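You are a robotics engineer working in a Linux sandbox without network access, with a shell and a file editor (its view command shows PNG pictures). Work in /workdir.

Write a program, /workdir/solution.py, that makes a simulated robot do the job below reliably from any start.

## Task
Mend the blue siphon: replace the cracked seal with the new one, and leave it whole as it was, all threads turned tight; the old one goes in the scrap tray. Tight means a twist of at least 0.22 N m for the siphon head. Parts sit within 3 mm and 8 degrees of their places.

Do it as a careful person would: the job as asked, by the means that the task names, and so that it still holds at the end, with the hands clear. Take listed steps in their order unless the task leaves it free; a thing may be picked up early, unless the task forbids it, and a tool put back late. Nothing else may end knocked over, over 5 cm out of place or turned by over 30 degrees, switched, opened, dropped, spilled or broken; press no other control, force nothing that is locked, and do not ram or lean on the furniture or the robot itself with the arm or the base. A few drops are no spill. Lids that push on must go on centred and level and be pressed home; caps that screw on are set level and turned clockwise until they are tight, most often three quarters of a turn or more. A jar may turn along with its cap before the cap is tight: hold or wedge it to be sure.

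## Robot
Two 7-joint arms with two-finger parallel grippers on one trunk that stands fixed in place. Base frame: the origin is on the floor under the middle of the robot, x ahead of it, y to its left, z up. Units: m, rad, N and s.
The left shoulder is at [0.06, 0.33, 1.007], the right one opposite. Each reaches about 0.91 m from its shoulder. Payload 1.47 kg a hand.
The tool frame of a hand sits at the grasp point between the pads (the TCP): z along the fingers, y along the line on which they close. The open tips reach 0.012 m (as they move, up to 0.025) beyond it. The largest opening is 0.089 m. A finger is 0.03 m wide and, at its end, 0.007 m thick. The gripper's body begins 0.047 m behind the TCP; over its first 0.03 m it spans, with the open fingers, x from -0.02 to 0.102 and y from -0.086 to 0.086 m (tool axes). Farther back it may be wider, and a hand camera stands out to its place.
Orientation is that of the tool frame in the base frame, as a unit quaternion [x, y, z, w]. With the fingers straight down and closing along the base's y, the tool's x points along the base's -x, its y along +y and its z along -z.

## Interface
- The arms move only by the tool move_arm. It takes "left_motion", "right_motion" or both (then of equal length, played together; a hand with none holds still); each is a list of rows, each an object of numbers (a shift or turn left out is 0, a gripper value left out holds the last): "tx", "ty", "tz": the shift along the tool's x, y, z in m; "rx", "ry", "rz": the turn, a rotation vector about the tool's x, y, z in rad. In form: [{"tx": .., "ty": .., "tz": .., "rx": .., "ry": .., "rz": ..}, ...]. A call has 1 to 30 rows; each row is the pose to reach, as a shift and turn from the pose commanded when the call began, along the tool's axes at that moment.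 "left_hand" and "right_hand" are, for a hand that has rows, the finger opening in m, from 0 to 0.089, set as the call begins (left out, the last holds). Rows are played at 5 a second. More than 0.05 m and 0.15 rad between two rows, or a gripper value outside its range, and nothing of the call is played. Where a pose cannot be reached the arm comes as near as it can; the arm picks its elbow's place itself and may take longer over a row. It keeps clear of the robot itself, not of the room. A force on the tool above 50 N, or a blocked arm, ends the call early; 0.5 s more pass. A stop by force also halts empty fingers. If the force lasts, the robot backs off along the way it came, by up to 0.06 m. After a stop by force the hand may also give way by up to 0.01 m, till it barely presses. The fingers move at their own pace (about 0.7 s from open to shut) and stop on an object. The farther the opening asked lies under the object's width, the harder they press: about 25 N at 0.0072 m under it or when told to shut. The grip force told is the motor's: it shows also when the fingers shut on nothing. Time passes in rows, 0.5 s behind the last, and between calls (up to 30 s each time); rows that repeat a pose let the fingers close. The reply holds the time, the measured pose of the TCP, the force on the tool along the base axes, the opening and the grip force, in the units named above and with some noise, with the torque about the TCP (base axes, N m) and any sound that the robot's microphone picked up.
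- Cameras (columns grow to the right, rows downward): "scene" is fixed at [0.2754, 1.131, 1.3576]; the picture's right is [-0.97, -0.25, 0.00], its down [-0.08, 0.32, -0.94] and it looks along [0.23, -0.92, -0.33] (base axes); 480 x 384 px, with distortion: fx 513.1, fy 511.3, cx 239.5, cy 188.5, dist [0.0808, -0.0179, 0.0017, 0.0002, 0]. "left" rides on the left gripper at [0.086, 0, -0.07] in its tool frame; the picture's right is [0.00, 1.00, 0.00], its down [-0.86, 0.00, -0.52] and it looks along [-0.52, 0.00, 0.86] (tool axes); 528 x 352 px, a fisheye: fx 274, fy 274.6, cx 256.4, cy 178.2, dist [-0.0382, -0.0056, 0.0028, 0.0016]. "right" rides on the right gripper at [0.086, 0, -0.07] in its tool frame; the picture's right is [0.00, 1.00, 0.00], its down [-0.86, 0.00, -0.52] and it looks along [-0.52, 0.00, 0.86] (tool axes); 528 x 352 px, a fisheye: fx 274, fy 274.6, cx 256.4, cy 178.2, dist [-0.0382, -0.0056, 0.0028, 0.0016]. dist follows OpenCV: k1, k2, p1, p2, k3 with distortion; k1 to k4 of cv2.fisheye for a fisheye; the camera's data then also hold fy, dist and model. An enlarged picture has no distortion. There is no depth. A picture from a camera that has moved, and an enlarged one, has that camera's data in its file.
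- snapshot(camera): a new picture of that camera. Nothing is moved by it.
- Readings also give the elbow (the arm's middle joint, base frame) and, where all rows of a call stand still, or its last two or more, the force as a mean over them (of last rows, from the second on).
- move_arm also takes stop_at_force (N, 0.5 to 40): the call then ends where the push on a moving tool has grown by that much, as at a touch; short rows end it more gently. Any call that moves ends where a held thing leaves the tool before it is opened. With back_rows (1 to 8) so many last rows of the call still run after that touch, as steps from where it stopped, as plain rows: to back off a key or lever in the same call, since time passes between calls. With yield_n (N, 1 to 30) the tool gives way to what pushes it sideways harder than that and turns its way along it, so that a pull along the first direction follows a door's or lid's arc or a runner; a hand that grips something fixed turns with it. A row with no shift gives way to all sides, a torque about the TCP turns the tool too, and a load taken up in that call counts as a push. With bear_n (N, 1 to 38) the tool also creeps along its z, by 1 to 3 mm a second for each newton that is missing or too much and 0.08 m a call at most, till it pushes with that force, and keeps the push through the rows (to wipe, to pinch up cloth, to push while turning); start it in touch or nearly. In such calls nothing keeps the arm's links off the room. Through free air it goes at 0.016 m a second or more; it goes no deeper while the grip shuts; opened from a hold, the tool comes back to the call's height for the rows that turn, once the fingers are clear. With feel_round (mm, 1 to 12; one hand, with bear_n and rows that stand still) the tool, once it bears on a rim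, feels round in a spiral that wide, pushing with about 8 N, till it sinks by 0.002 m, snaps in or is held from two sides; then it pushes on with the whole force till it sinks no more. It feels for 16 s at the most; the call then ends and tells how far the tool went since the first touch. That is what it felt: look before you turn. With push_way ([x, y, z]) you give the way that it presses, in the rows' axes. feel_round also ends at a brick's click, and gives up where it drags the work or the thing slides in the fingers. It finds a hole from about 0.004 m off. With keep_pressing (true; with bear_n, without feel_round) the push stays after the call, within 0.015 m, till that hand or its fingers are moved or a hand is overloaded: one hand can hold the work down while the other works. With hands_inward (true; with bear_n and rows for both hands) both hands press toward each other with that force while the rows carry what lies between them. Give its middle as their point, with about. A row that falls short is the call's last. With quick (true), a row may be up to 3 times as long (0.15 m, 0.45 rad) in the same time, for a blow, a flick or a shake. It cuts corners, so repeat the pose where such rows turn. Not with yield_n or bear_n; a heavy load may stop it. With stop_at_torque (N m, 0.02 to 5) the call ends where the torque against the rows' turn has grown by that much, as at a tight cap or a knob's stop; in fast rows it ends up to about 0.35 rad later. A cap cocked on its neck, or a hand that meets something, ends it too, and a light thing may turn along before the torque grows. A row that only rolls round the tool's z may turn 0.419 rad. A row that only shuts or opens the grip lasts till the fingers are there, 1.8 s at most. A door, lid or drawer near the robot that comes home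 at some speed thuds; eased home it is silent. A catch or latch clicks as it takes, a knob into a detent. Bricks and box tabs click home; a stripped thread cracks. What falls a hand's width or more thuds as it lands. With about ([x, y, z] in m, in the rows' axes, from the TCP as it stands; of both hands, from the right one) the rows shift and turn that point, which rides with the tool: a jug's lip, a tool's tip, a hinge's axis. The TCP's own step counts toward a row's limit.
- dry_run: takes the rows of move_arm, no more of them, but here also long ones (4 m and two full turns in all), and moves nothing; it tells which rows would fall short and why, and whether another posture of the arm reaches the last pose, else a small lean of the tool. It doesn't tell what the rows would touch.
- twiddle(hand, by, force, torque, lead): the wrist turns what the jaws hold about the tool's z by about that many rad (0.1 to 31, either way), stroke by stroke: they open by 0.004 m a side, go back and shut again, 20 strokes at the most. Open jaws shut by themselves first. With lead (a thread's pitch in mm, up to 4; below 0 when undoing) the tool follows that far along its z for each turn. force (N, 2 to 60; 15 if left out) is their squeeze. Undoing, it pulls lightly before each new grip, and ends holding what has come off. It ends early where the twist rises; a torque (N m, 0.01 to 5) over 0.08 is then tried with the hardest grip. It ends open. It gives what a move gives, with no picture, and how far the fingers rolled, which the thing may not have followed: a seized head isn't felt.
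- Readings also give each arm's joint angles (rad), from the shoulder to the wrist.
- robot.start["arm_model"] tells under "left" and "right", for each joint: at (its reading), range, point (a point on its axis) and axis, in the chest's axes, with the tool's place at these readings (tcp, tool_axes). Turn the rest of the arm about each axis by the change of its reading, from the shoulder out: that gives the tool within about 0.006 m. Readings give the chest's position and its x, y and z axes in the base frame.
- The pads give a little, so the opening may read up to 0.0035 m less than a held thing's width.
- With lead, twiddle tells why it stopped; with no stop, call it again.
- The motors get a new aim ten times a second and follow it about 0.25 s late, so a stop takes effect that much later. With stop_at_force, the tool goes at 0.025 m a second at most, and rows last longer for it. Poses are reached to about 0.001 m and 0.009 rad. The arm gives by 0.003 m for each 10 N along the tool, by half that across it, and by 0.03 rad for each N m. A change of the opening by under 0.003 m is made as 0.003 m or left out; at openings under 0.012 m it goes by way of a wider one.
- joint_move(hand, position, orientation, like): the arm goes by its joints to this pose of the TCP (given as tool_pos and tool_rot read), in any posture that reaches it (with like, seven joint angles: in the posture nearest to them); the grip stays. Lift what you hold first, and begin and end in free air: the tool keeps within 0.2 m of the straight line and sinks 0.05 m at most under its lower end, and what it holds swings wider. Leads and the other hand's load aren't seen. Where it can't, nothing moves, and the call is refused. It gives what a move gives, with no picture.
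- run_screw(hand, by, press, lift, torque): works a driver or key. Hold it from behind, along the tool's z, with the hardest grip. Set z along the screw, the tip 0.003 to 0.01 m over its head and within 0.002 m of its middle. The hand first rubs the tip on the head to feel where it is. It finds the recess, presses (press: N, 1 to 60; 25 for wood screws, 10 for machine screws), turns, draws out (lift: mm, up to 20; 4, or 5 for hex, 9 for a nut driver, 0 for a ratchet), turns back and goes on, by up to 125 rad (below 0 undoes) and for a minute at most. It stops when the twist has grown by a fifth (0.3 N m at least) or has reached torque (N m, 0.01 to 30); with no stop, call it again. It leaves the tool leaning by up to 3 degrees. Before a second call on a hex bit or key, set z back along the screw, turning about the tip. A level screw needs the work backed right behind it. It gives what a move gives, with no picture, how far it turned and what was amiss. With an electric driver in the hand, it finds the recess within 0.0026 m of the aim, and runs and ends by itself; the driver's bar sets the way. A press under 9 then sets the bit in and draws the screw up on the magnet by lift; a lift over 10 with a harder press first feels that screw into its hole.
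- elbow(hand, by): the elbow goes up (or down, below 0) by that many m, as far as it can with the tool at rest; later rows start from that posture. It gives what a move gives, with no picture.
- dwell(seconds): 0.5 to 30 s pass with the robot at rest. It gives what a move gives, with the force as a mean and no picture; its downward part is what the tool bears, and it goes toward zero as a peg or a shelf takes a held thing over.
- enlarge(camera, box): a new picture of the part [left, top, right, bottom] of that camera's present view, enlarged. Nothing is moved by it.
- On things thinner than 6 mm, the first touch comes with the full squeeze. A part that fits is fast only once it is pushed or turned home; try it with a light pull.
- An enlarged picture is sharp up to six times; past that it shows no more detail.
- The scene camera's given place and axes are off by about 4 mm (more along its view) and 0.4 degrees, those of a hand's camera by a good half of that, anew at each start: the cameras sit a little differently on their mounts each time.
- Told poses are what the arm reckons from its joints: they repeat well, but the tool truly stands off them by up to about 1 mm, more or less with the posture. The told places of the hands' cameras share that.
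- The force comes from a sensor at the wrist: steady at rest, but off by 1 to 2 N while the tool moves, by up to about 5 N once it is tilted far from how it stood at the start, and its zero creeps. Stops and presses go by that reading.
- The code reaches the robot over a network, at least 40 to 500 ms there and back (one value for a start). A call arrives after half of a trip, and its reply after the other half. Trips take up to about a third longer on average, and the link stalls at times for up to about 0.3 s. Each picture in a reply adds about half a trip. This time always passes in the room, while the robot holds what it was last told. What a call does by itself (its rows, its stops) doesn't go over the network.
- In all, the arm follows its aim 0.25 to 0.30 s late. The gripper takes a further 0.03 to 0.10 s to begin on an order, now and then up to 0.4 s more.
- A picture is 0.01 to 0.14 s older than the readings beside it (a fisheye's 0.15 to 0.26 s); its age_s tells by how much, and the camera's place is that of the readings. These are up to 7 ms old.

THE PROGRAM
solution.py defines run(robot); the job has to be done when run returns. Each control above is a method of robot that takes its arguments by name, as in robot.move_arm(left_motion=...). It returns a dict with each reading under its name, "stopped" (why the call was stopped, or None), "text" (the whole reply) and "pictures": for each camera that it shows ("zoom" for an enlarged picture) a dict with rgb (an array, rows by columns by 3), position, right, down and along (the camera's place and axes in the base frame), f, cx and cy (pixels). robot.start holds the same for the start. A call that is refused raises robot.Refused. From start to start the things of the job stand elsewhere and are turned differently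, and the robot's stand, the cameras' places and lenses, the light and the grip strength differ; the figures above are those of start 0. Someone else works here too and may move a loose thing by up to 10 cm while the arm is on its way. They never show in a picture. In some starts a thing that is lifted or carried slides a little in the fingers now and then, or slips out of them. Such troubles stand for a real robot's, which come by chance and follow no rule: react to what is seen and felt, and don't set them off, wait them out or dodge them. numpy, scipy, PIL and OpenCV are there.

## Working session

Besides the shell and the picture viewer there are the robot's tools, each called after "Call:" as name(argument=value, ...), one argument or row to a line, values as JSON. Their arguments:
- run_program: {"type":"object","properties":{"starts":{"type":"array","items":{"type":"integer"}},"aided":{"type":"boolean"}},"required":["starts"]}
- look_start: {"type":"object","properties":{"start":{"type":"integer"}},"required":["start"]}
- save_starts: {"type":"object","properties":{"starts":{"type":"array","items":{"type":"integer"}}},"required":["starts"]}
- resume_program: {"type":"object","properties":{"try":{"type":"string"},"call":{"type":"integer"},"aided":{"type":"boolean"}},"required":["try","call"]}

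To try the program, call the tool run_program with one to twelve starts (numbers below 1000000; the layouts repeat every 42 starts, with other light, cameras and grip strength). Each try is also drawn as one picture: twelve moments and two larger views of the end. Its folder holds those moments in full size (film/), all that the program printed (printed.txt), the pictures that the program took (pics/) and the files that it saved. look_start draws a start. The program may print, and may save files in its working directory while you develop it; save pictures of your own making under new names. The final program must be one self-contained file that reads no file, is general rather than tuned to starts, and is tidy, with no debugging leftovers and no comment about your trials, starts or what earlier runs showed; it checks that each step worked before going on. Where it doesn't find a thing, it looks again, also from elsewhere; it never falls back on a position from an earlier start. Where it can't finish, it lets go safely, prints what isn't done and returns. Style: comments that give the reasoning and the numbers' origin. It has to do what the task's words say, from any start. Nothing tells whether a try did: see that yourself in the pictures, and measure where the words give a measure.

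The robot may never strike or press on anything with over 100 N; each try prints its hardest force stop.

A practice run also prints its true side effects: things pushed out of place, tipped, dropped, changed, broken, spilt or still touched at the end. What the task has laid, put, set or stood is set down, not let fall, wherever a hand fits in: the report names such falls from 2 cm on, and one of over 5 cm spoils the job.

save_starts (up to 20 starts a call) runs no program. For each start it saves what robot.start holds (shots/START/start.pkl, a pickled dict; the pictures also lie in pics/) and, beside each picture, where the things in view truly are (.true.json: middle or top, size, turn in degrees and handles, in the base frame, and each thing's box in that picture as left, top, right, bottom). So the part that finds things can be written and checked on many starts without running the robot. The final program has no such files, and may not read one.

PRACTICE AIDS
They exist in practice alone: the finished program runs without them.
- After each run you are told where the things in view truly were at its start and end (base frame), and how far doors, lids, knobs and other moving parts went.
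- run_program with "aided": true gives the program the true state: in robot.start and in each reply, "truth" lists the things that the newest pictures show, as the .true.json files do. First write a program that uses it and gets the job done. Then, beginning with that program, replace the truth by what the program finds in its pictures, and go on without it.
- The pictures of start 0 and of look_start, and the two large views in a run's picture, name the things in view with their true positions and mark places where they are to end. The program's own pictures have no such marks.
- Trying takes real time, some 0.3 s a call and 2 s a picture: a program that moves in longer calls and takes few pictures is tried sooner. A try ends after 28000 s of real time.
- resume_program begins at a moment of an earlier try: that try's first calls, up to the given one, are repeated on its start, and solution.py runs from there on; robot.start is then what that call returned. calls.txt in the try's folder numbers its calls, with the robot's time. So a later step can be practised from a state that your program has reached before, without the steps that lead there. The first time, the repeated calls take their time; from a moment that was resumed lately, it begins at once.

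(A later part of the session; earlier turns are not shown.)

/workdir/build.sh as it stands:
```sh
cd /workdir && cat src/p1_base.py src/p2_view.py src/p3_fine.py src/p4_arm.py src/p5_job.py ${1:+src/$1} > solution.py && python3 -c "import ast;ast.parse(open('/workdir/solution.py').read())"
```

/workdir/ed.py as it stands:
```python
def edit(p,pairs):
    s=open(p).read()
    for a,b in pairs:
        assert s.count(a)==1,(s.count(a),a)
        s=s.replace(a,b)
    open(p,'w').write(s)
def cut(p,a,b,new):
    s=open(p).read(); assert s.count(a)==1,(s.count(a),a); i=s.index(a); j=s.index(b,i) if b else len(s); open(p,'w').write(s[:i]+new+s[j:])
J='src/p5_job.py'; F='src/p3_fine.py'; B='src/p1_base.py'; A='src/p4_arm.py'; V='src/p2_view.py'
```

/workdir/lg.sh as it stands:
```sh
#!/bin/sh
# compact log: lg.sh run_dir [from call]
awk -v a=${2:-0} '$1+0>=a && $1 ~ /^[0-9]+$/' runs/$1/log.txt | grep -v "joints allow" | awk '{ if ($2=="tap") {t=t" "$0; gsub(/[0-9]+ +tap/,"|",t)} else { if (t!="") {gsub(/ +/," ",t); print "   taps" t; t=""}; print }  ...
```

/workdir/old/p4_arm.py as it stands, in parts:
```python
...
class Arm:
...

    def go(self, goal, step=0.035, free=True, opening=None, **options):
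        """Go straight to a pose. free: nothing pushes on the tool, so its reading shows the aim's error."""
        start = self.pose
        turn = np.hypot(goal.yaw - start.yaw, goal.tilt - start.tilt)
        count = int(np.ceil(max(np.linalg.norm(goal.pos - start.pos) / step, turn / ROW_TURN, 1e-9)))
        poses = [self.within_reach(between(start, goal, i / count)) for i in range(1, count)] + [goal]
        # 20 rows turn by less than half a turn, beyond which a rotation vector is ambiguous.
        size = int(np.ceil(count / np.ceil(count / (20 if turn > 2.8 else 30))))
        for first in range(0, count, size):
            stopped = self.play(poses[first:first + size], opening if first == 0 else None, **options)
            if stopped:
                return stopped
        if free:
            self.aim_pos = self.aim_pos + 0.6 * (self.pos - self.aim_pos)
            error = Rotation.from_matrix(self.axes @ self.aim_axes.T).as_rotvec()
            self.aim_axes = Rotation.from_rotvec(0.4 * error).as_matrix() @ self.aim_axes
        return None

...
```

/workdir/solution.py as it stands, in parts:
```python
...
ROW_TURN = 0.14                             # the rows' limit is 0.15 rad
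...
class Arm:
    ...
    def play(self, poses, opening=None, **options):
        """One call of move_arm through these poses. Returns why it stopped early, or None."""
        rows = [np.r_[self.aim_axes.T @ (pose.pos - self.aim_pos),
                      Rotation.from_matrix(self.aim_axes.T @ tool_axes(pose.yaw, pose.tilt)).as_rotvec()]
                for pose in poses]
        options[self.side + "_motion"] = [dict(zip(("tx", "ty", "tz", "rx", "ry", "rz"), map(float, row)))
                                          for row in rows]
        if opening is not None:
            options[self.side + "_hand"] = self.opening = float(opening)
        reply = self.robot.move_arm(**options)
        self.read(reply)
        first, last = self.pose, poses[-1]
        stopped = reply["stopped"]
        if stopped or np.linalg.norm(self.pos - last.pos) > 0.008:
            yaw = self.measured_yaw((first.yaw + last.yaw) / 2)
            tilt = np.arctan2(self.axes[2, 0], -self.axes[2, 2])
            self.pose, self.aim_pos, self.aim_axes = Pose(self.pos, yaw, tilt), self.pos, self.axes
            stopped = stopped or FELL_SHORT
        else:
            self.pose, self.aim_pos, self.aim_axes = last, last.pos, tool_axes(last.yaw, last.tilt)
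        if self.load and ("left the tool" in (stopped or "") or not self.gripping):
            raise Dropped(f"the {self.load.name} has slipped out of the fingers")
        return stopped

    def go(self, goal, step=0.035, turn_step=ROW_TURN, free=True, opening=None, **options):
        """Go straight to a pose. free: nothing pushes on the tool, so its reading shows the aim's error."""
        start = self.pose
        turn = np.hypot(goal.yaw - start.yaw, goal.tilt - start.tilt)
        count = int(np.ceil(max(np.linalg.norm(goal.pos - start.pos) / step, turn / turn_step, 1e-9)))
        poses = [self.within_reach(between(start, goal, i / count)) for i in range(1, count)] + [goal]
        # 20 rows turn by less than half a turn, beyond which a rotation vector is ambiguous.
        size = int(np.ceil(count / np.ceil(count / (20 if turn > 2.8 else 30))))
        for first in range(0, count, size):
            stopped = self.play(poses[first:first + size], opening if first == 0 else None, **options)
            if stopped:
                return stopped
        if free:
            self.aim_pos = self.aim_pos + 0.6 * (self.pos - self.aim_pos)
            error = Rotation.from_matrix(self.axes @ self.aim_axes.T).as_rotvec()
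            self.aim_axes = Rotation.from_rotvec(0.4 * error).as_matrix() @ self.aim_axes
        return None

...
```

```bash
cd /workdir; for n in 91 93 99; do echo "=== $n"; sh lg.sh 060_start$n 100 230 | grep -n -B6 -A22 "recover" | cut -d: -f2- | cut -c1-230; done; echo; for n in 92 97; do sh lg.sh 060_start$n 100 230 | grep -B4 -A5 "scan"; done
```

```text
=== 91
 the held thing left the tool; the commanded pose is now the measured one []
33-211 look r valve NONE None
34-214 look r valve NONE None
35-217 scan right valve -> [array([685.2, -57.7, 740. ]), array([629.2, -32.7, 740. ]), array([546.3, -33.7, 740. ])]
36-220 look r valve yaw -70 [686.7 -59.3 750.6] y -104.4 lean 86 q [0.42] dg [ 4.6 10.4 9.8] err [-0.3 0.7 0.6] -23.00 91
37-223 look r valve yaw -160 [685.8 -58.8 750.4] y -102.6 lean 89 q [0.41] dg [ 3.4 11.1 10.1] err [-1.2 1.2 0.4] -23.00 91
223 recover -> None
39-223 choose_hand valve table -> ('right', -283, -25)
40-226 look r valve yaw -283 [686.7 -57.7 750.6] y -103.2 lean 94 q [0.51] dg [1. 1. 1.4] err [-0.3 2.3 0.6] -23.00 91
41-234 take right valve -> True
42-240 lower right -> 3.00
43-246 look r valve yaw -70 [ 629.3 -129.2 753.4] y 109.6 lean 0 q [1.0] dg [ 0.7 -1.3 0.9] err [0.3 1.8 1.4] -79.00 0
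44-246 move valve flask -> None
45-246 choose_hand valve flask -> ('right', -201, 0)
46-251 look r valve yaw -251 [ 629. -129. 753.3] y 109.6 lean 0 q [1.0] dg [-0.4 0.4 0.8] err [-0. 2. 1.3] -79.00 0
47-259 take right valve -> True
48-259 seating_yaw right -> -202
49-263 look r new seal yaw -202 [453.2 -23.6 920.2] y -8.6 lean 0 q [0.93] dg [-0.9 0.4 0.2] err [-0.8 1.4 0.2] -98.00 0
50-263 seating_yaw right -> -202
51-267 lower right -> 4.40
52- taps | 4.40 | 5.60 | -0.10
53-276 look r valve yaw -202 [454. -23.6 935.4] y 107.9 lean 0 q [0.99] dg [ 0.4 0.7 -0.1] err [-1. 1.4 -0.6] -81.00 0
54-276 move valve flask -> None
55-281 look r head yaw -107 [ 533. -135.6 776. ] y -107.3 lean 0 q [0.73] dg [0.1 0.2 1. ] err [0. 1.4 1. ] -107.00 0
56-289 take right head -> True
57-293 look r valve yaw -120 [454.2 -24. 934.8] y 107.9 lean 0 q [1.0] dg [ 0.2 -0.5 -0.7] err [-0.8 1. -1.2] -81.00 0
58-298 look r valve yaw -120 [453.9 -24.2 934.8] y 107.9 lean 0 q [1.0] dg [-0.4 -0.3 -0.7] err [-1.1 0.8 -1.2] -81.00 0
59-304 look r valve yaw -120 [452.5 -24.8 934.9] y 107.9 lean 0 q [0.99] dg [-1.5 -0.8 -0.6] err [-0.5 1.2 -1.1] -81.00 0
60-309 lower right -> 6.20
=== 93
1-110 lower left -> 1.30
2-115 look l head yaw 234 [ 543.8 -168.9 775.3] y -72.1 lean 0 q [0.74] dg [-0.4 -0.6 0.3] err [-0.2 -0.9 0.3] -72.00 0
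3-115 choose_hand valve table -> ('left', 237, 0)
4-119 look l valve yaw 237 [397.6 10.9 938.6] q [0.75] dg [0. 0. 3.1] err [ 0.6 -1.1 3.6] -113.00 0
 the held thing left the tool; the commanded pose is now the measured one []
6-132 look l valve yaw 236 [398.1 11.9 937.9] q [0.86] dg [0.6 1.8 2.4] err [ 0.1 -1.1 2.9] -117.00 0
132 recover -> None
8-132 choose_hand valve table -> ('left', 237, 0)
9-135 look l valve yaw 237 [398.3 11.8 938.4] q [0.85] dg [0.5 0.4 2.9] err [ 0.3 -1.2 3.4] -117.00 0
10-143 take left valve -> True
11-148 lower left -> -0.00
12-153 look l valve yaw 185 [476.8 -88.9 752.8] y -51.4 lean 0 q [0.93] dg [ 0.2 -0.9 0.3] err [-0.2 -0.9 0.8] -168.00 0
13-153 move valve table -> None
14-153 choose_hand cracked seal tray -> ('left', 187, 0)
15-158 look l cracked seal yaw 187 [397.3 10.9 920. ] q [0.71] dg [0.1 0.6 0. ] err [-0.7 -1.1 0. ] -111.00 0
16-164 look l cracked seal yaw 187 [397.1 10.6 919.7] q [0.93] dg [-0.2 -0.3 -0.3] err [-0.9 -1.4 -0.3] -111.00 0
17-170 take left cracked seal -> True
18-174 look l scrap tray yaw 187 [553.6 -24. 754. ] y 23.0 lean 0 q [0.61] dg [-10.4 -12. 0. ] err [-0.4 -1. 0. ] -67.00 0
19-177 look l scrap tray yaw 187 [553.4 -24. 754. ] y 23.1 lean 0 q [0.66] dg [-0.2 -0.1 0. ] err [-0.6 -1. 0. ] -67.00 0
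20-182 lower left -> -0.50
21-187 look l scrap tray yaw 184 [553.5 -24.2 754. ] y 23.1 lean 0 q [0.68] dg [ 0.1 -0.2 0. ] err [-0.5 -1.2 0. ] -67.00 0
22-190 look l cracked seal yaw 184 [553.5 -25.3 753.4] y -2.4 lean 0 q [0.97] dg [ 0.3 -1.2 0.4] err [-0.5 -1.3 0.4] -113.00 0
23-190 move cracked seal tray -> None
24-190 choose_hand new seal flask -> ('left', 155, 0)
25-196 look l new seal yaw 155 [ 397.9 -162.8 752.7] y -32.5 lean 0 q [1.0] dg [-2.1 1.2 -0.3] err [-1.1 -0.8 -0.3] -123.00 0
26-204 take left new seal -> True
27-204 seating_yaw left -> 149
28-208 look l flask yaw 149 [396.6 11. 829. ] q [1.0] dg [-0.6 0.3 0. ] err [-0.4 -1. 0. ] -113.00 0
29-208 seating_yaw left -> 149
=== 99
36-226 take right valve -> True
37-226 seating_yaw right -> -171
 the held thing left the tool; the commanded pose is now the measured one [('heard', 'thud')]
39-232 look r valve yaw -90 [ 600.6 -262.1 750.3] y -72.1 lean 91 q [0.59] dg [ 4. -11.4 10.5] err [-1.4 -0.1 0.3] -164.00 91
40-235 look r valve yaw -10 [ 601.3 -261.9 750.4] y -71.8 lean 92 q [0.38] dg [ 4.6 -11.1 10.7] err [-0.7 0.1 0.4] -164.00 91
41-240 look r valve yaw -130 [ 600.1 -262.2 750.3] y -72.3 lean 91 q [0.42] dg [-1.1 -0.3 -0.1] err [-1.9 -0.2 0.3] -164.00 91
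240 recover -> None
43-240 choose_hand valve table -> ('right', -252, -25)
44-245 look r valve yaw -272 [ 600.6 -260.8 750.5] y -71.9 lean 93 q [0.37] dg [0.4 1.3 0.6] err [-1.4 1.2 0.5] -164.00 91
45-255 take right valve -> True
46-261 lower right -> 1.80
47-267 look r valve yaw -73 [ 636.1 -159. 752.6] y 106.9 lean 0 q [1.0] dg [ 0.3 -3.3 0.1] err [-0.9 -0. 0.6] 89.00 0
48-267 move valve flask -> None
49-267 choose_hand valve flask -> ('right', -73, 0)
50-271 look r valve yaw -73 [ 636.3 -159. 752.7] y 106.9 lean 0 q [1.0] dg [0.1 0.1 0.2] err [-0.7 -0. 0.7] 89.00 0
51-279 take right valve -> True
52-279 seating_yaw right -> -71
53-283 look r new seal yaw -71 [380.9 -74.7 919.5] y 12.5 lean 0 q [0.94] dg [ 0.6 -1.4 -0.5] err [-1.1 -0.7 -0.5] -72.00 0
54-283 seating_yaw right -> -71
55-287 lower right -> -0.00
56- taps | -0.00
57-292 look r valve yaw -71 [380.5 -74.8 934.6] y 109.2 lean 0 q [0.97] dg [-0.4 -0.6 -0.9] err [-0.5 -0.8 -1.4] 91.00 0
58-292 move valve flask -> None
59-296 look r head yaw -52 [ 516. -213.2 775.8] y -51.6 lean 0 q [0.78] dg [ 0.1 -0.2 0.8] err [-1. -0.2 0.8] -52.00 0
60-304 take right head -> True
61-308 look r valve yaw -98 [380.1 -74.8 934.6] y 109.2 lean 0 q [1.0] dg [-0.4 -0.1 -0.9] err [-0.9 -0.8 -1.4] 91.00 0
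62-313 look r valve yaw -98 [380.1 -74.7 934.7] y 109.2 lean 0 q [1.0] dg [ 0.1 -0.2 -0.8] err [-0.9 -0.7 -1.3] 91.00 0
63-319 look r valve yaw -98 [378.6 -75.3 934.9] y 109.2 lean 0 q [1.0] dg [-1.5 -0.8 -0.6] err [-1.4 -1.3 -1.1] 91.00 0
64-324 lower right -> 6.20

226 look l valve yaw 280 [564.6 44.1 934.4] y 9.6 lean 0 q [1.0] dg [ 0.8 -0.1 -1.1] err [ 0.6 -0.9 -1.6] -90.00 0
226 move valve flask -> None
230 look l head NONE ([0.525, -0.101, 0.775], 0)
233 look l head NONE ([0.525, -0.101, 0.775], 0)
236 scan left head -> [array([525.4, -96.7, 740. ]), array([507.1, -44. , 740. ])]
239 look l head yaw 292 [ 525.9 -100.1 775.1] y -67.9 lean 0 q [0.81] dg [ 0.5 -3.4 0.1] err [0.9 0.9 0.1] -68.00 0
239 take left head -> False
239 set_head_on -> False
242 look l head yaw 292 [ 526. -100.2 775.1] y -67.9 lean 0 q [0.84] dg [0.1 0. 0.1] err [1. 0.8 0.1] -68.00 0
250 take left head -> True
203 move new seal flask -> None
203 choose_hand valve flask -> ('left', 118, 0)
208 look l valve NONE None
211 look l valve NONE None
214 scan left valve -> [array([561.2, -23.7, 740. ])]
217 look l valve yaw 128 [560.3 -23.5 752.2] q [1.0] dg [-0.9 0.3 -0.3] err [-1.7 -1.5 0.2] 98.00 0
217 take left valve -> False
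217 move valve flask -> None
217 choose_hand valve flask -> ('left', 35, 0)
222 look l valve yaw 125 [560.2 -23.5 752.3] q [1.0] dg [-0.1 -0. -0.2] err [-1.8 -1.5 0.3] 98.00 0
```

```bash
cd /workdir; python3 - <<'E'
from ed import *
edit(A,[('''step=0.035, turn_step=ROW_TURN, free''','''step=0.035, free'''),('turn / turn_step','turn / ROW_TURN'),
('''        self.opening = float(opening)
        for _ in range(2):          # a jolt may stop the call, and the fingers with it
            reply = self.robot.move_arm(**{self.side + "_motion": [dict(tx=0.0)] * 4, self.side + "_hand": self.opening})
''','''        self.opening = float(opening)
        order = {self.side + "_motion": [dict(tx=0.0)] * 4, self.side + "_hand": self.opening}
        for _ in range(2):          # a jolt may stop the call, and the fingers with it
            reply = self.robot.move_arm(**order)
''')])
E
sh build.sh; awk 'length>120' solution.py; python3 -c "import solution"; cp solution.py old/solution_clean_v4.py
```

```text
(no output)
```

Call:
run_program(
  starts=[101,102,103,104,105,106,107,108,109,110,111,112],
)

```text
start 101: the program ran to its end; ended at 604 s after 338 calls; force stops 0; side effects: none; picture: runs/061_start101/film.png
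truly, at the start (base frame, m): siphon flask middle [0.614, 0.008, 0.829], turned -68.0 degrees; new seal middle [0.735, -0.049, 0.753], turned -90.0 degrees; siphon head middle [0.614, 0.007, 0.938], turned -68.0 degrees; scrap top [0.74, 0.105, 0.744], turned -90.0 degrees
truly, at the end (base frame, m): siphon flask middle [0.614, 0.008, 0.829], turned -67.0 degrees; new seal middle [0.614, 0.009, 0.92], turned -78.0 degrees; brass valve middle [0.614, 0.009, 0.936], turned -11.0 degrees; siphon head middle [0.614, 0.008, 0.938], turned -67.0 degrees; cracked seal middle [0.74, 0.105, 0.753], turned -116.0 degrees; scrap top [0.74, 0.105, 0.744], turned -90.0 degrees
The siphon is mended.

start 102: the program ran to its end; ended at 1173 s after 557 calls; force stops 0; side effects: none; picture: runs/061_start102/film.png
truly, at the start (base frame, m): siphon flask middle [0.675, -0.065, 0.829], turned -88.0 degrees; new seal middle [0.636, -0.255, 0.753], turned -79.0 degrees; siphon head middle [0.675, -0.066, 0.938], turned -88.0 degrees; scrap top [0.499, -0.114, 0.744], turned 128.0 degrees; scrap tray middle [0.499, -0.114, 0.754], turned 128.0 degrees
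truly, at the end (base frame, m): siphon flask middle [0.679, -0.066, 0.829], turned -98.0 degrees; new seal middle [0.683, -0.067, 0.927], turned -56.0 degrees; brass valve middle [0.683, -0.067, 0.942], turned -153.0 degrees; siphon head middle [0.584, 0.016, 0.775], turned -84.0 degrees; cracked seal middle [0.501, -0.114, 0.753], turned -77.0 degrees; scrap top [0.499, -0.114, 0.744], turned 128.0 degrees; grate bar middle [0.434, -0.43, 0.757], turned 0.0 degrees; grate bar middle [0.47, -0.43, 0.757], turned 0.0 degrees; grate bar middle [0.506, -0.43, 0.757], turned 0.0 degrees
Stopped: the right arm was stopped on its way: the arm fell short.
Not done: the head back on, tight.

start 103: the program ran to its end; ended at 573 s after 320 calls; force stops 0; side effects: none; picture: runs/061_start103/film.png
truly, at the start (base frame, m): siphon flask middle [0.482, 0.099, 0.829], turned -67.0 degrees; new seal middle [0.583, -0.153, 0.753], turned -90.0 degrees; siphon head middle [0.482, 0.098, 0.938], turned -67.0 degrees; scrap top [0.629, -0.014, 0.744], turned -28.0 degrees; grate bar middle [0.434, -0.33, 0.757], turned 0.0 degrees; spares dish middle [0.583, -0.153, 0.746], turned -90.0 degrees; grate bar middle [0.47, -0.33, 0.757], turned 0.0 degrees
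truly, at the end (base frame, m): siphon flask middle [0.481, 0.098, 0.829], turned -66.0 degrees; new seal middle [0.481, 0.099, 0.92], turned -81.0 degrees; brass valve middle [0.481, 0.099, 0.936], turned -66.0 degrees; siphon head middle [0.482, 0.098, 0.938], turned -69.0 degrees; cracked seal middle [0.629, -0.013, 0.753], turned -70.0 degrees; scrap top [0.629, -0.014, 0.744], turned -28.0 degrees; grate bar middle [0.434, -0.33, 0.757], turned 0.0 degrees; firebrick middle [0.428, -0.483, 0.751], turned 0.0 degrees; grate bar middle [0.47, -0.33, 0.757], turned 0.0 degrees; grate bar middle [0.506, -0.33, 0.757], turned 0.0 degrees; firebrick middle [0.428, -0.569, 0.751], turned 0.0 degrees
The siphon is mended.

start 104: the program ran to its end; ended at 657 s after 324 calls; force stops 0; side effects: none; picture: runs/061_start104/film.png
truly, at the start (base frame, m): siphon flask middle [0.452, -0.028, 0.829], turned -121.0 degrees; new seal middle [0.485, -0.167, 0.753], turned -88.0 degrees; siphon head middle [0.452, -0.029, 0.938], turned -121.0 degrees; scrap top [0.64, 0.055, 0.744], turned -90.0 degrees
truly, at the end (base frame, m): siphon flask middle [0.455, -0.028, 0.829], turned -117.0 degrees; new seal middle [0.456, -0.028, 0.92], turned -74.0 degrees; brass valve middle [0.456, -0.028, 0.936], turned -88.0 degrees; siphon head middle [0.455, -0.029, 0.938], turned -125.0 degrees; cracked seal middle [0.64, 0.056, 0.753], turned -132.0 degrees; scrap top [0.64, 0.055, 0.744], turned -90.0 degrees; grate bar middle [0.434, -0.38, 0.757], turned 0.0 degrees; grate bar middle [0.47, -0.38, 0.757], turned 0.0 degrees; firebrick middle [0.428, -0.533, 0.751], turned 0.0 degrees; grate bar middle [0.506, -0.38, 0.757], turned 0.0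 degrees
The siphon is mended.

start 105: the program ran to its end; ended at 593 s after 334 calls; force stops 0; side effects: none; picture: runs/061_start105/film.png
truly, at the start (base frame, m): siphon flask middle [0.569, 0.092, 0.829], turned -77.0 degrees; new seal middle [0.699, -0.14, 0.753], turned -121.0 degrees; siphon head middle [0.569, 0.091, 0.938], turned -77.0 degrees; scrap top [0.74, 0.105, 0.744], turned -90.0 degrees
truly, at the end (base frame, m): siphon flask middle [0.569, 0.092, 0.829], turned -78.0 degrees; new seal middle [0.569, 0.091, 0.92], turned -63.0 degrees; brass valve middle [0.569, 0.091, 0.936], turned -136.0 degrees; siphon head middle [0.569, 0.091, 0.938], turned -78.0 degrees; cracked seal middle [0.741, 0.105, 0.753], turned -80.0 degrees; scrap top [0.74, 0.105, 0.744], turned -90.0 degrees
The siphon is mended.

start 106: the program ran to its end; ended at 596 s after 333 calls; force stops 0; side effects: none; picture: runs/061_start106/film.png
truly, at the start (base frame, m): siphon flask middle [0.516, -0.02, 0.829], turned -46.0 degrees; new seal middle [0.674, -0.021, 0.753], turned -111.0 degrees; siphon head middle [0.516, -0.02, 0.938], turned -46.0 degrees; scrap top [0.69, 0.105, 0.744], turned -90.0 degrees
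truly, at the end (base frame, m): siphon flask middle [0.513, -0.022, 0.829], turned -46.0 degrees; new seal middle [0.512, -0.022, 0.92], turned -123.0 degrees; brass valve middle [0.512, -0.022, 0.936], turned -41.0 degrees; siphon head middle [0.514, -0.022, 0.938], turned -42.0 degrees; cracked seal middle [0.689, 0.105, 0.753], turned -46.0 degrees; scrap top [0.69, 0.105, 0.744], turned -90.0 degrees; grate bar middle [0.484, -0.33, 0.757], turned 0.0 degrees; firebrick middle [0.478, -0.483, 0.751], turned 0.0 degrees; grate bar middle [0.52, -0.33, 0.757], turned 0.0 degrees
The siphon is mended.

start 107: the program ran to its end; ended at 774 s after 442 calls; force stops 0; side effects: none; picture: runs/061_start107/film.png
truly, at the start (base frame, m): siphon flask middle [0.451, 0.092, 0.829], turned -112.0 degrees; new seal middle [0.445, -0.056, 0.753], turned -106.0 degrees; siphon head middle [0.451, 0.092, 0.938], turned -112.0 degrees; scrap top [0.623, 0.126, 0.744], turned -108.0 degrees
truly, at the end (base frame, m): siphon flask middle [0.451, 0.093, 0.829], turned -112.0 degrees; new seal middle [0.451, 0.093, 0.92], turned -96.0 degrees; brass valve middle [0.451, 0.094, 0.936], turned 172.0 degrees; siphon head middle [0.451, 0.092, 0.938], turned -109.0 degrees; cracked seal middle [0.623, 0.126, 0.753], turned -109.0 degrees; scrap top [0.623, 0.126, 0.744], turned -108.0 degrees; firebrick middle [0.428, -0.383, 0.751], turned 0.0 degrees; firebrick middle [0.428, -0.469, 0.751], turned 0.0 degrees; grate bar middle [0.434, -0.23, 0.757], turned 0.0 degrees
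The siphon is mended.

start 108: the program ran to its end; ended at 562 s after 316 calls; force stops 0; side effects: none; picture: runs/061_start108/film.png
truly, at the start (base frame, m): siphon flask middle [0.533, 0.145, 0.829], turned -88.0 degrees; new seal middle [0.52, -0.024, 0.753], turned -57.0 degrees; siphon head middle [0.533, 0.144, 0.938], turned -88.0 degrees; scrap top [0.69, 0.155, 0.744], turned -90.0 degrees; spares dish middle [0.52, -0.024, 0.746], turned -57.0 degrees; grate bar middle [0.484, -0.28, 0.757], turned 0.0 degrees; grate bar middle [0.52, -0.28, 0.757], turned 0.0 degrees; grate bar middle [0.556, -0.28, 0.757], turned 0.0 degrees
truly, at the end (base frame, m): siphon flask middle [0.533, 0.144, 0.829], turned -89.0 degrees; new seal middle [0.534, 0.144, 0.92], turned -42.0 degrees; brass valve middle [0.535, 0.144, 0.936], turned -58.0 degrees; siphon head middle [0.533, 0.144, 0.938], turned -89.0 degrees; cracked seal middle [0.691, 0.154, 0.753], turned -92.0 degrees; scrap top [0.69, 0.155, 0.744], turned -90.0 degrees; firebrick middle [0.478, -0.433, 0.751], turned 0.0 degrees; grate bar middle [0.484, -0.28, 0.757], turned 0.0 degrees
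The siphon is mended.

start 109: the program ran to its end; ended at 628 s after 362 calls; force stops 0; side effects: none; picture: runs/061_start109/film.png
truly, at the start (base frame, m): siphon flask middle [0.597, 0.013, 0.829], turned -92.0 degrees; new seal middle [0.572, -0.101, 0.753], turned -98.0 degrees; siphon head middle [0.597, 0.013, 0.938], turned -92.0 degrees; scrap top [0.74, 0.155, 0.744], turned -90.0 degrees
truly, at the end (base frame, m): siphon flask middle [0.597, 0.014, 0.829], turned -91.0 degrees; new seal middle [0.597, 0.014, 0.92], turned -107.0 degrees; brass valve middle [0.597, 0.014, 0.936], turned -149.0 degrees; siphon head middle [0.597, 0.013, 0.938], turned -95.0 degrees; cracked seal middle [0.741, 0.155, 0.753], turned -95.0 degrees; scrap top [0.74, 0.155, 0.744], turned -90.0 degrees
The siphon is mended.

start 110: the program ran to its end; ended at 693 s after 406 calls; force stops 0; side effects: none; picture: runs/061_start110/film.png
truly, at the start (base frame, m): siphon flask middle [0.684, -0.105, 0.829], turned -85.0 degrees; new seal middle [0.515, -0.211, 0.753], turned -91.0 degrees; siphon head middle [0.684, -0.105, 0.938], turned -85.0 degrees; scrap top [0.508, -0.056, 0.744], turned 153.0 degrees
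truly, at the end (base frame, m): siphon flask middle [0.685, -0.104, 0.829], turned -84.0 degrees; new seal middle [0.686, -0.105, 0.92], turned -114.0 degrees; brass valve middle [0.686, -0.104, 0.936], turned -175.0 degrees; siphon head middle [0.685, -0.105, 0.938], turned -82.0 degrees; cracked seal middle [0.508, -0.055, 0.753], turned -80.0 degrees; scrap top [0.508, -0.056, 0.744], turned 153.0 degrees; grate bar middle [0.484, -0.38, 0.757], turned 0.0 degrees; grate bar middle [0.52, -0.38, 0.757], turned 0.0 degrees
The siphon is mended.

start 111: the program ran to its end; ended at 738 s after 400 calls; force stops 0; side effects: none; picture: runs/061_start111/film.png
truly, at the start (base frame, m): siphon flask middle [0.607, -0.134, 0.829], turned -82.0 degrees; new seal middle [0.451, -0.266, 0.753], turned -105.0 degrees; siphon head middle [0.607, -0.134, 0.938], turned -82.0 degrees; scrap top [0.451, -0.103, 0.744], turned 93.0 degrees; grate bar middle [0.434, -0.43, 0.757], turned 0.0 degrees; spares dish middle [0.451, -0.266, 0.746], turned -105.0 degrees; grate bar middle [0.47, -0.43, 0.757], turned 0.0 degrees
truly, at the end (base frame, m): siphon flask middle [0.607, -0.134, 0.829], turned -83.0 degrees; new seal middle [0.608, -0.133, 0.92], turned -96.0 degrees; brass valve middle [0.608, -0.133, 0.936], turned 67.0 degrees; siphon head middle [0.667, -0.221, 0.765], turned 51.0 degrees; cracked seal middle [0.452, -0.103, 0.753], turned -81.0 degrees; scrap top [0.451, -0.103, 0.744], turned 93.0 degrees; grate bar middle [0.434, -0.43, 0.757], turned 0.0 degrees; grate bar middle [0.47, -0.43, 0.757], turned 0.0 degrees; grate bar middle [0.506, -0.43, 0.757], turned 0.0 degrees
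Stopped: the head is nowhere to be seen.
Not done: the head back on, tight.

start 112: the program ran to its end; ended at 689 s after 331 calls; force stops 0; side effects: none; picture: runs/061_start112/film.png
truly, at the start (base frame, m): siphon flask middle [0.576, 0.06, 0.829], turned -121.0 degrees; new seal middle [0.541, -0.117, 0.753], turned -123.0 degrees; siphon head middle [0.576, 0.059, 0.938], turned -121.0 degrees; scrap top [0.74, 0.055, 0.744], turned -90.0 degrees
truly, at the end (base frame, m): siphon flask middle [0.576, 0.059, 0.829], turned -120.0 degrees; new seal middle [0.576, 0.059, 0.92], turned -137.0 degrees; brass valve middle [0.576, 0.059, 0.936], turned 139.0 degrees; siphon head middle [0.576, 0.059, 0.938], turned -120.0 degrees; cracked seal middle [0.739, 0.054, 0.753], turned -126.0 degrees; scrap top [0.74, 0.055, 0.744], turned -90.0 degrees
The siphon is mended.
```

View /workdir/runs/061_start102/film.png

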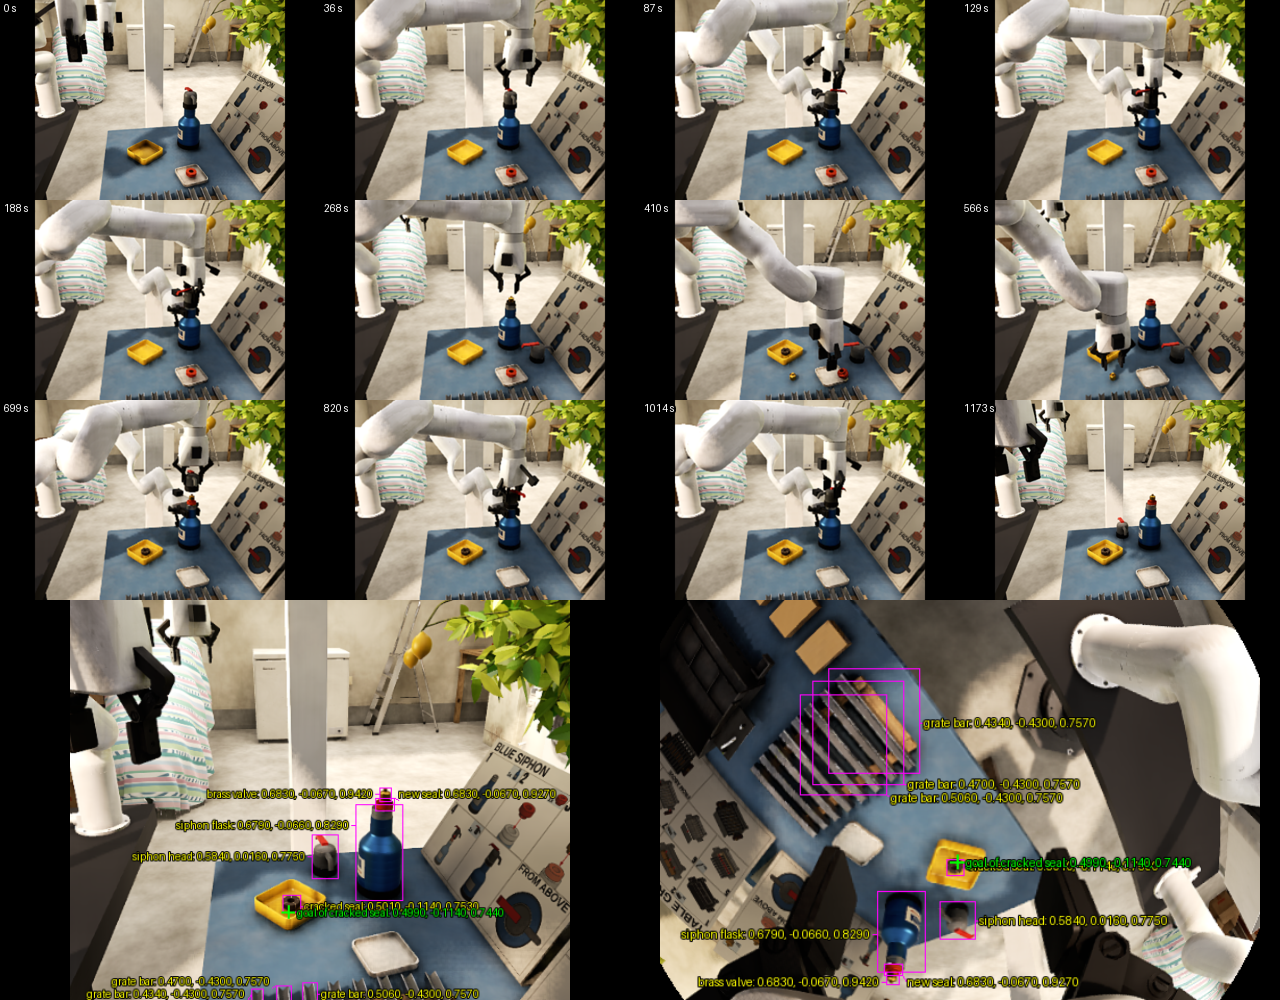

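View /workdir/runs/061_start111/film.png

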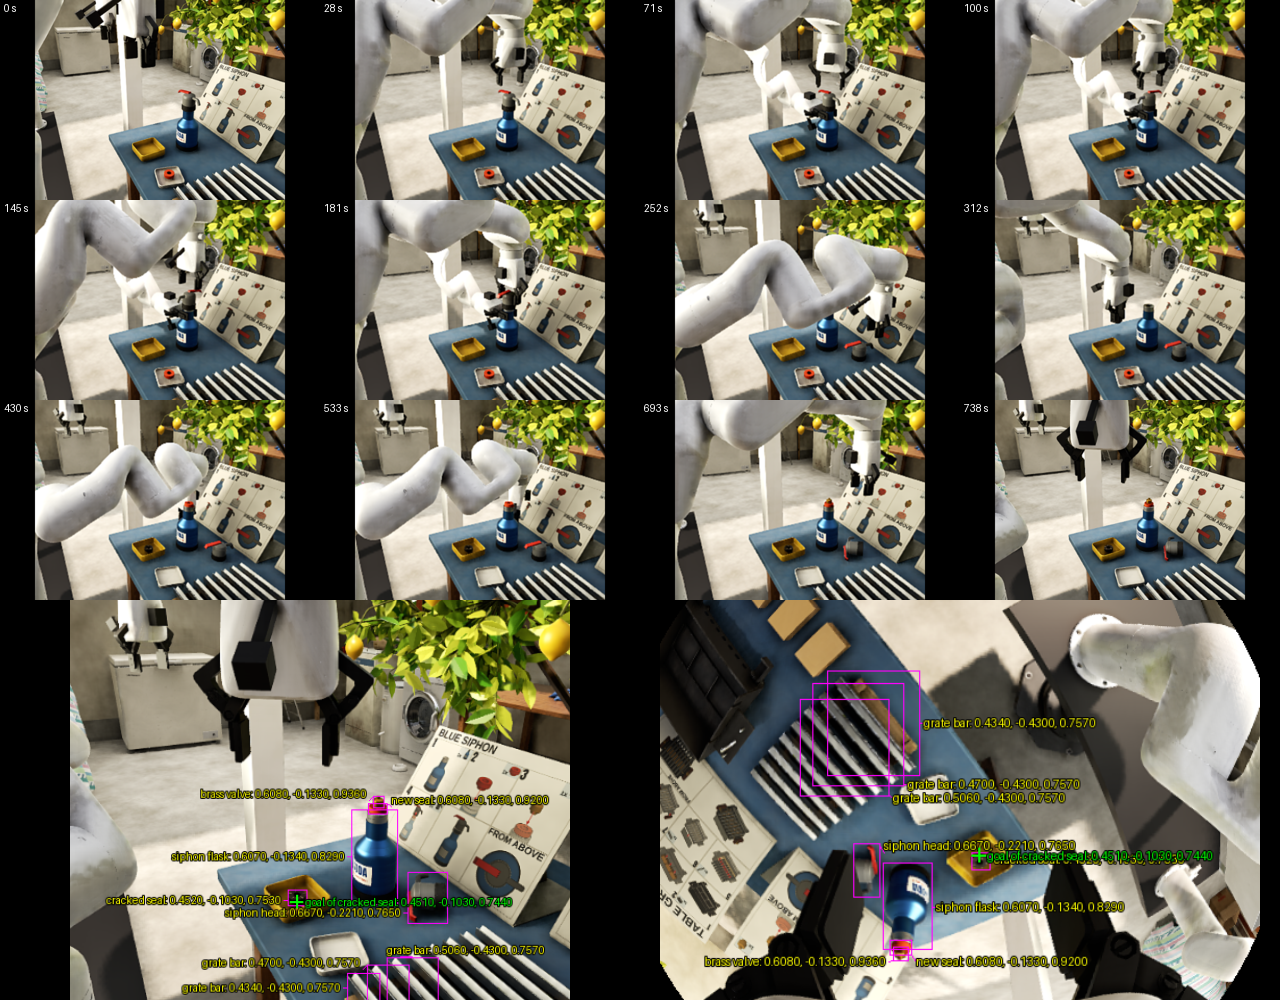

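```bash
cd /workdir; ls runs/061_start102; ls runs/061_start102/pics | tr '\n' ' '; sed -n '150,330p' runs/061_start102/calls.txt | cut -c1-150 | tr '\n' ';'
```

```text
calls.txt
film
film.png
pics
printed.txt
solution.py
000_left.json 000_left.png 000_right.json 000_right.png 000_scene.json 000_scene.png 009_zoom.json 009_zoom.png 013_zoom.json 013_zoom.png 017_zoom.json 017_zoom.png 021_zoom.json 021_zoom.png 027_zoom.json 027_zoom.png 035_zoom.json 035_zoom.png 052_zoom.json 052_zoom.png 068_zoom.json 068_zoom.png 083_zoom.json 083_zoom.png 098_zoom.json 098_zoom.png 113_zoom.json 113_zoom.png 144_zoom.json 144_zoom.png 149_zoom.json 149_zoom.png 152_zoom.json 152_zoom.png 169_zoom.json 169_zoom.png 173_zoom.json 173_zoom.png 177_zoom.json 177_zoom.png 186_zoom.json 186_zoom.png 198_zoom.json 198_zoom.png 201_zoom.json 201_zoom.png 205_zoom.json 205_zoom.png 208_zoom.json 208_zoom.png 219_zoom.json 219_zoom.png 222_zoom.json 222_zoom.png 226_zoom.json 226_zoom.png 229_zoom.json 229_zoom.png 232_zoom.json 232_zoom.png 236_zoom.json 236_zoom.png 239_zoom.json 239_zoom.png 259_zoom.json 259_zoom.png 266_zoom.json 266_zoom.png 271_zoom.json 271_zoom.png 281_zoom.json 281_zoom.png 324_zoom.json 324_zoom.png 328_zoom.json 328_zoom.png 332_zoom.json 332_zoom.png 341_zoom.json 341_zoom.png 372_zoom.json 372_zoom.png 376_zoom.json 376_zoom.png 379_zoom.json 379_zoom.png 389_zoom.json 389_zoom.png 394_zoom.json 394_zoom.png 400_zoom.json 400_zoom.png 474_zoom.json 474_zoom.png 479_zoom.json 479_zoom.png 485_zoom.json 485_zoom.png 499_zoom.json 499_zoom.png 511_zoom.json 511_zoom.png 524_zoom.json 524_zoom.png 536_zoom.json 536_zoom.png 564_zoom.json 564_zoom.png 568_zoom.json 568_zoom.png 571_zoom.json 571_zoom.png 580_zoom.json 580_zoom.png 585_zoom.json 585_zoom.png 591_zoom.json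 591_zoom.png 150 331.3 s dwell;151 331.7 s enlarge;152 333.6 s move_arm;153 335.3 s move_arm;154 337.1 s move_arm;155 338.9 s move_arm;156 342.7 s move_arm;157 344.6 s move_arm;158 346.5 s move_arm;159 348.0 s move_arm;160 349.7 s dwell;161 350.1 s enlarge;162 352.2 s move_arm;163 354.0 s dwell;164 354.4 s enlarge;165 356.7 s move_arm;166 359.2 s move_arm;167 361.0 s dwell;168 361.4 s enlarge;169 362.9 s move_arm;170 364.7 s dwell;171 365.1 s enlarge;172 367.3 s move_arm;173 369.2 s move_arm;174 371.1 s move_arm;175 373.2 s move_arm;176 374.9 s move_arm;177 377.1 s move_arm;178 379.0 s move_arm;179 380.3 s move_arm;180 381.9 s dwell;181 382.4 s enlarge;182 386.6 s move_arm;183 388.4 s dwell;184 388.8 s enlarge;185 393.1 s move_arm;186 394.7 s dwell;187 395.1 s enlarge;188 397.5 s move_arm;189 399.2 s dwell;190 399.5 s enlarge;191 404.2 s move_arm;192 405.8 s dwell;193 406.2 s enlarge;194 408.6 s move_arm;195 410.3 s dwell;196 410.7 s enlarge;197 413.0 s move_arm;198 414.7 s dwell;199 415.2 s enlarge;200 417.5 s move_arm;201 419.4 s move_arm;202 422.6 s move_arm;203 424.4 s move_arm;204 426.3 s move_arm;205 428.0 s move_arm;206 430.0 s move_arm;207 433.3 s move_arm;208 435.2 s move_arm;209 437.0 s move_arm;210 438.9 s move_arm;211 443.5 s move_arm;212 445.4 s move_arm;213 447.3 s move_arm;214 449.3 s move_arm;215 451.8 s move_arm;216 452.9 s move_arm;217 454.6 s dwell;218 455.0 s enlarge;219 457.4 s move_arm;220 458.7 s move_arm;221 460.0 s move_arm;222 461.1 s move_arm;223 462.8 s dwell;224 463.2 s enlarge;225 464.6 s move_arm;226 466.9 s move_arm;227 468.1 s move_arm;228 469.9 s dwell;229 470.2 s enlarge;230 472.4 s move_arm;231 474.4 s move_arm;232 476.5 s move_arm;233 478.4 s move_arm;234 480.1 s move_arm;235 482.4 s move_arm;236 484.7 s move_arm;237 486.4 s dwell;238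 486.8 s enlarge;239 488.1 s move_arm;240 489.7 s move_arm;241 491.5 s move_arm;242 493.4 s move_arm;243 496.0 s move_arm;244 497.1 s move_arm;245 499.0 s move_arm;246 500.1 s move_arm;247 502.6 s move_arm;248 503.7 s move_arm;249 505.8 s move_arm;250 506.9 s move_arm;251 509.1 s move_arm;252 510.4 s move_arm;253 512.6 s move_arm;254 513.8 s move_arm;255 516.3 s move_arm;256 517.4 s move_arm;257 519.6 s move_arm;258 520.8 s move_arm;259 523.1 s move_arm;260 524.2 s move_arm;261 526.5 s move_arm;262 527.8 s move_arm;263 530.0 s move_arm;264 531.1 s move_arm;265 533.3 s move_arm;266 534.5 s move_arm;267 536.9 s move_arm;268 538.0 s move_arm;269 540.3 s move_arm;270 541.4 s move_arm;271 543.7 s move_arm;272 545.0 s move_arm;273 547.2 s move_arm;274 548.8 s move_arm;275 549.8 s move_arm;276 551.8 s move_arm;277 553.2 s move_arm;278 554.9 s dwell;279 555.2 s enlarge;280 557.6 s move_arm;281 560.1 s move_arm;282 561.8 s dwell;283 562.2 s enlarge;284 564.5 s move_arm;285 566.2 s dwell;286 566.7 s enlarge;287 568.8 s move_arm;288 570.7 s move_arm;289 577.3 s move_arm;290 579.3 s move_arm;291 581.2 s move_arm;292 584.5 s move_arm;293 587.0 s move_arm;294 588.7 s dwell;295 589.1 s enlarge;296 591.0 s move_arm;297 592.8 s move_arm;298 594.7 s move_arm;299 597.1 s move_arm;300 598.3 s move_arm;301 600.5 s move_arm;302 601.6 s move_arm;303 603.6 s move_arm;304 604.6 s move_arm;305 606.9 s move_arm;306 608.0 s move_arm;307 610.3 s move_arm;308 611.6 s move_arm;309 613.8 s move_arm;310 614.9 s move_arm;311 617.4 s move_arm;312 618.6 s move_arm;313 621.0 s move_arm;314 622.1 s move_arm;315 624.4 s move_arm;316 625.5 s move_arm;317 627.8 s move_arm;318 628.9 s move_arm;319 631.2 s move_arm;320 633.3 s move_arm;321 635.0 s move_arm;322 636.4 s move_arm;323 638.1 s dwell;324 638.5 s enlarge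;325 640.9 s move_arm;326 643.8 s move_arm;327 645.6 s dwell;328 645.9 s enlarge;329 650.5 s move_arm;330 652.1 s dwell;
```

```bash
cd /workdir; ls; wc -l src/*.py solution.py; cmp solution.py old/solution_clean_v4.py && echo same; ls runs | tail -15
```

```text
build.sh
cs.py
data.py
dev.py
e1.py
e10.py
e11.py
e2.py
e3.py
e4.py
e5.py
e6.py
e7.py
e8.py
e9.py
ed.py
geo.py
lg.sh
mk.sh
mkresume.py
mont.py
my
old
pics
probe.py
runs
shots
solution.py
src
start0
t1.py
t10.py
t11.py
t12.py
t13.py
t14.py
t15.py
t16.py
t17.py
t18.py
t19.py
t2.py
t20.py
t21.py
t22.py
t23.py
t24.py
t25.py
t26.py
t27.py
t28.py
t29.py
t3.py
t4.py
t5.py
t6.py
t7.py
t8.py
t9.py
tab.py
toy.py
toy2.py
   121 src/hooks.py
    68 src/hooks_v1.py
   162 src/p1_base.py
   161 src/p2_view.py
   171 src/p3_fine.py
   244 src/p4_arm.py
   836 src/p5_job.py
    16 src/x.py
    65 src/x_b.py
    46 src/x_c.py
    78 src/x_eng.py
    13 src/x_feel.py
    20 src/x_tol.py
  1574 solution.py
  3575 total
same
060_start97
060_start98
060_start99
061_start101
061_start102
061_start103
061_start104
061_start105
061_start106
061_start107
061_start108
061_start109
061_start110
061_start111
061_start112
```

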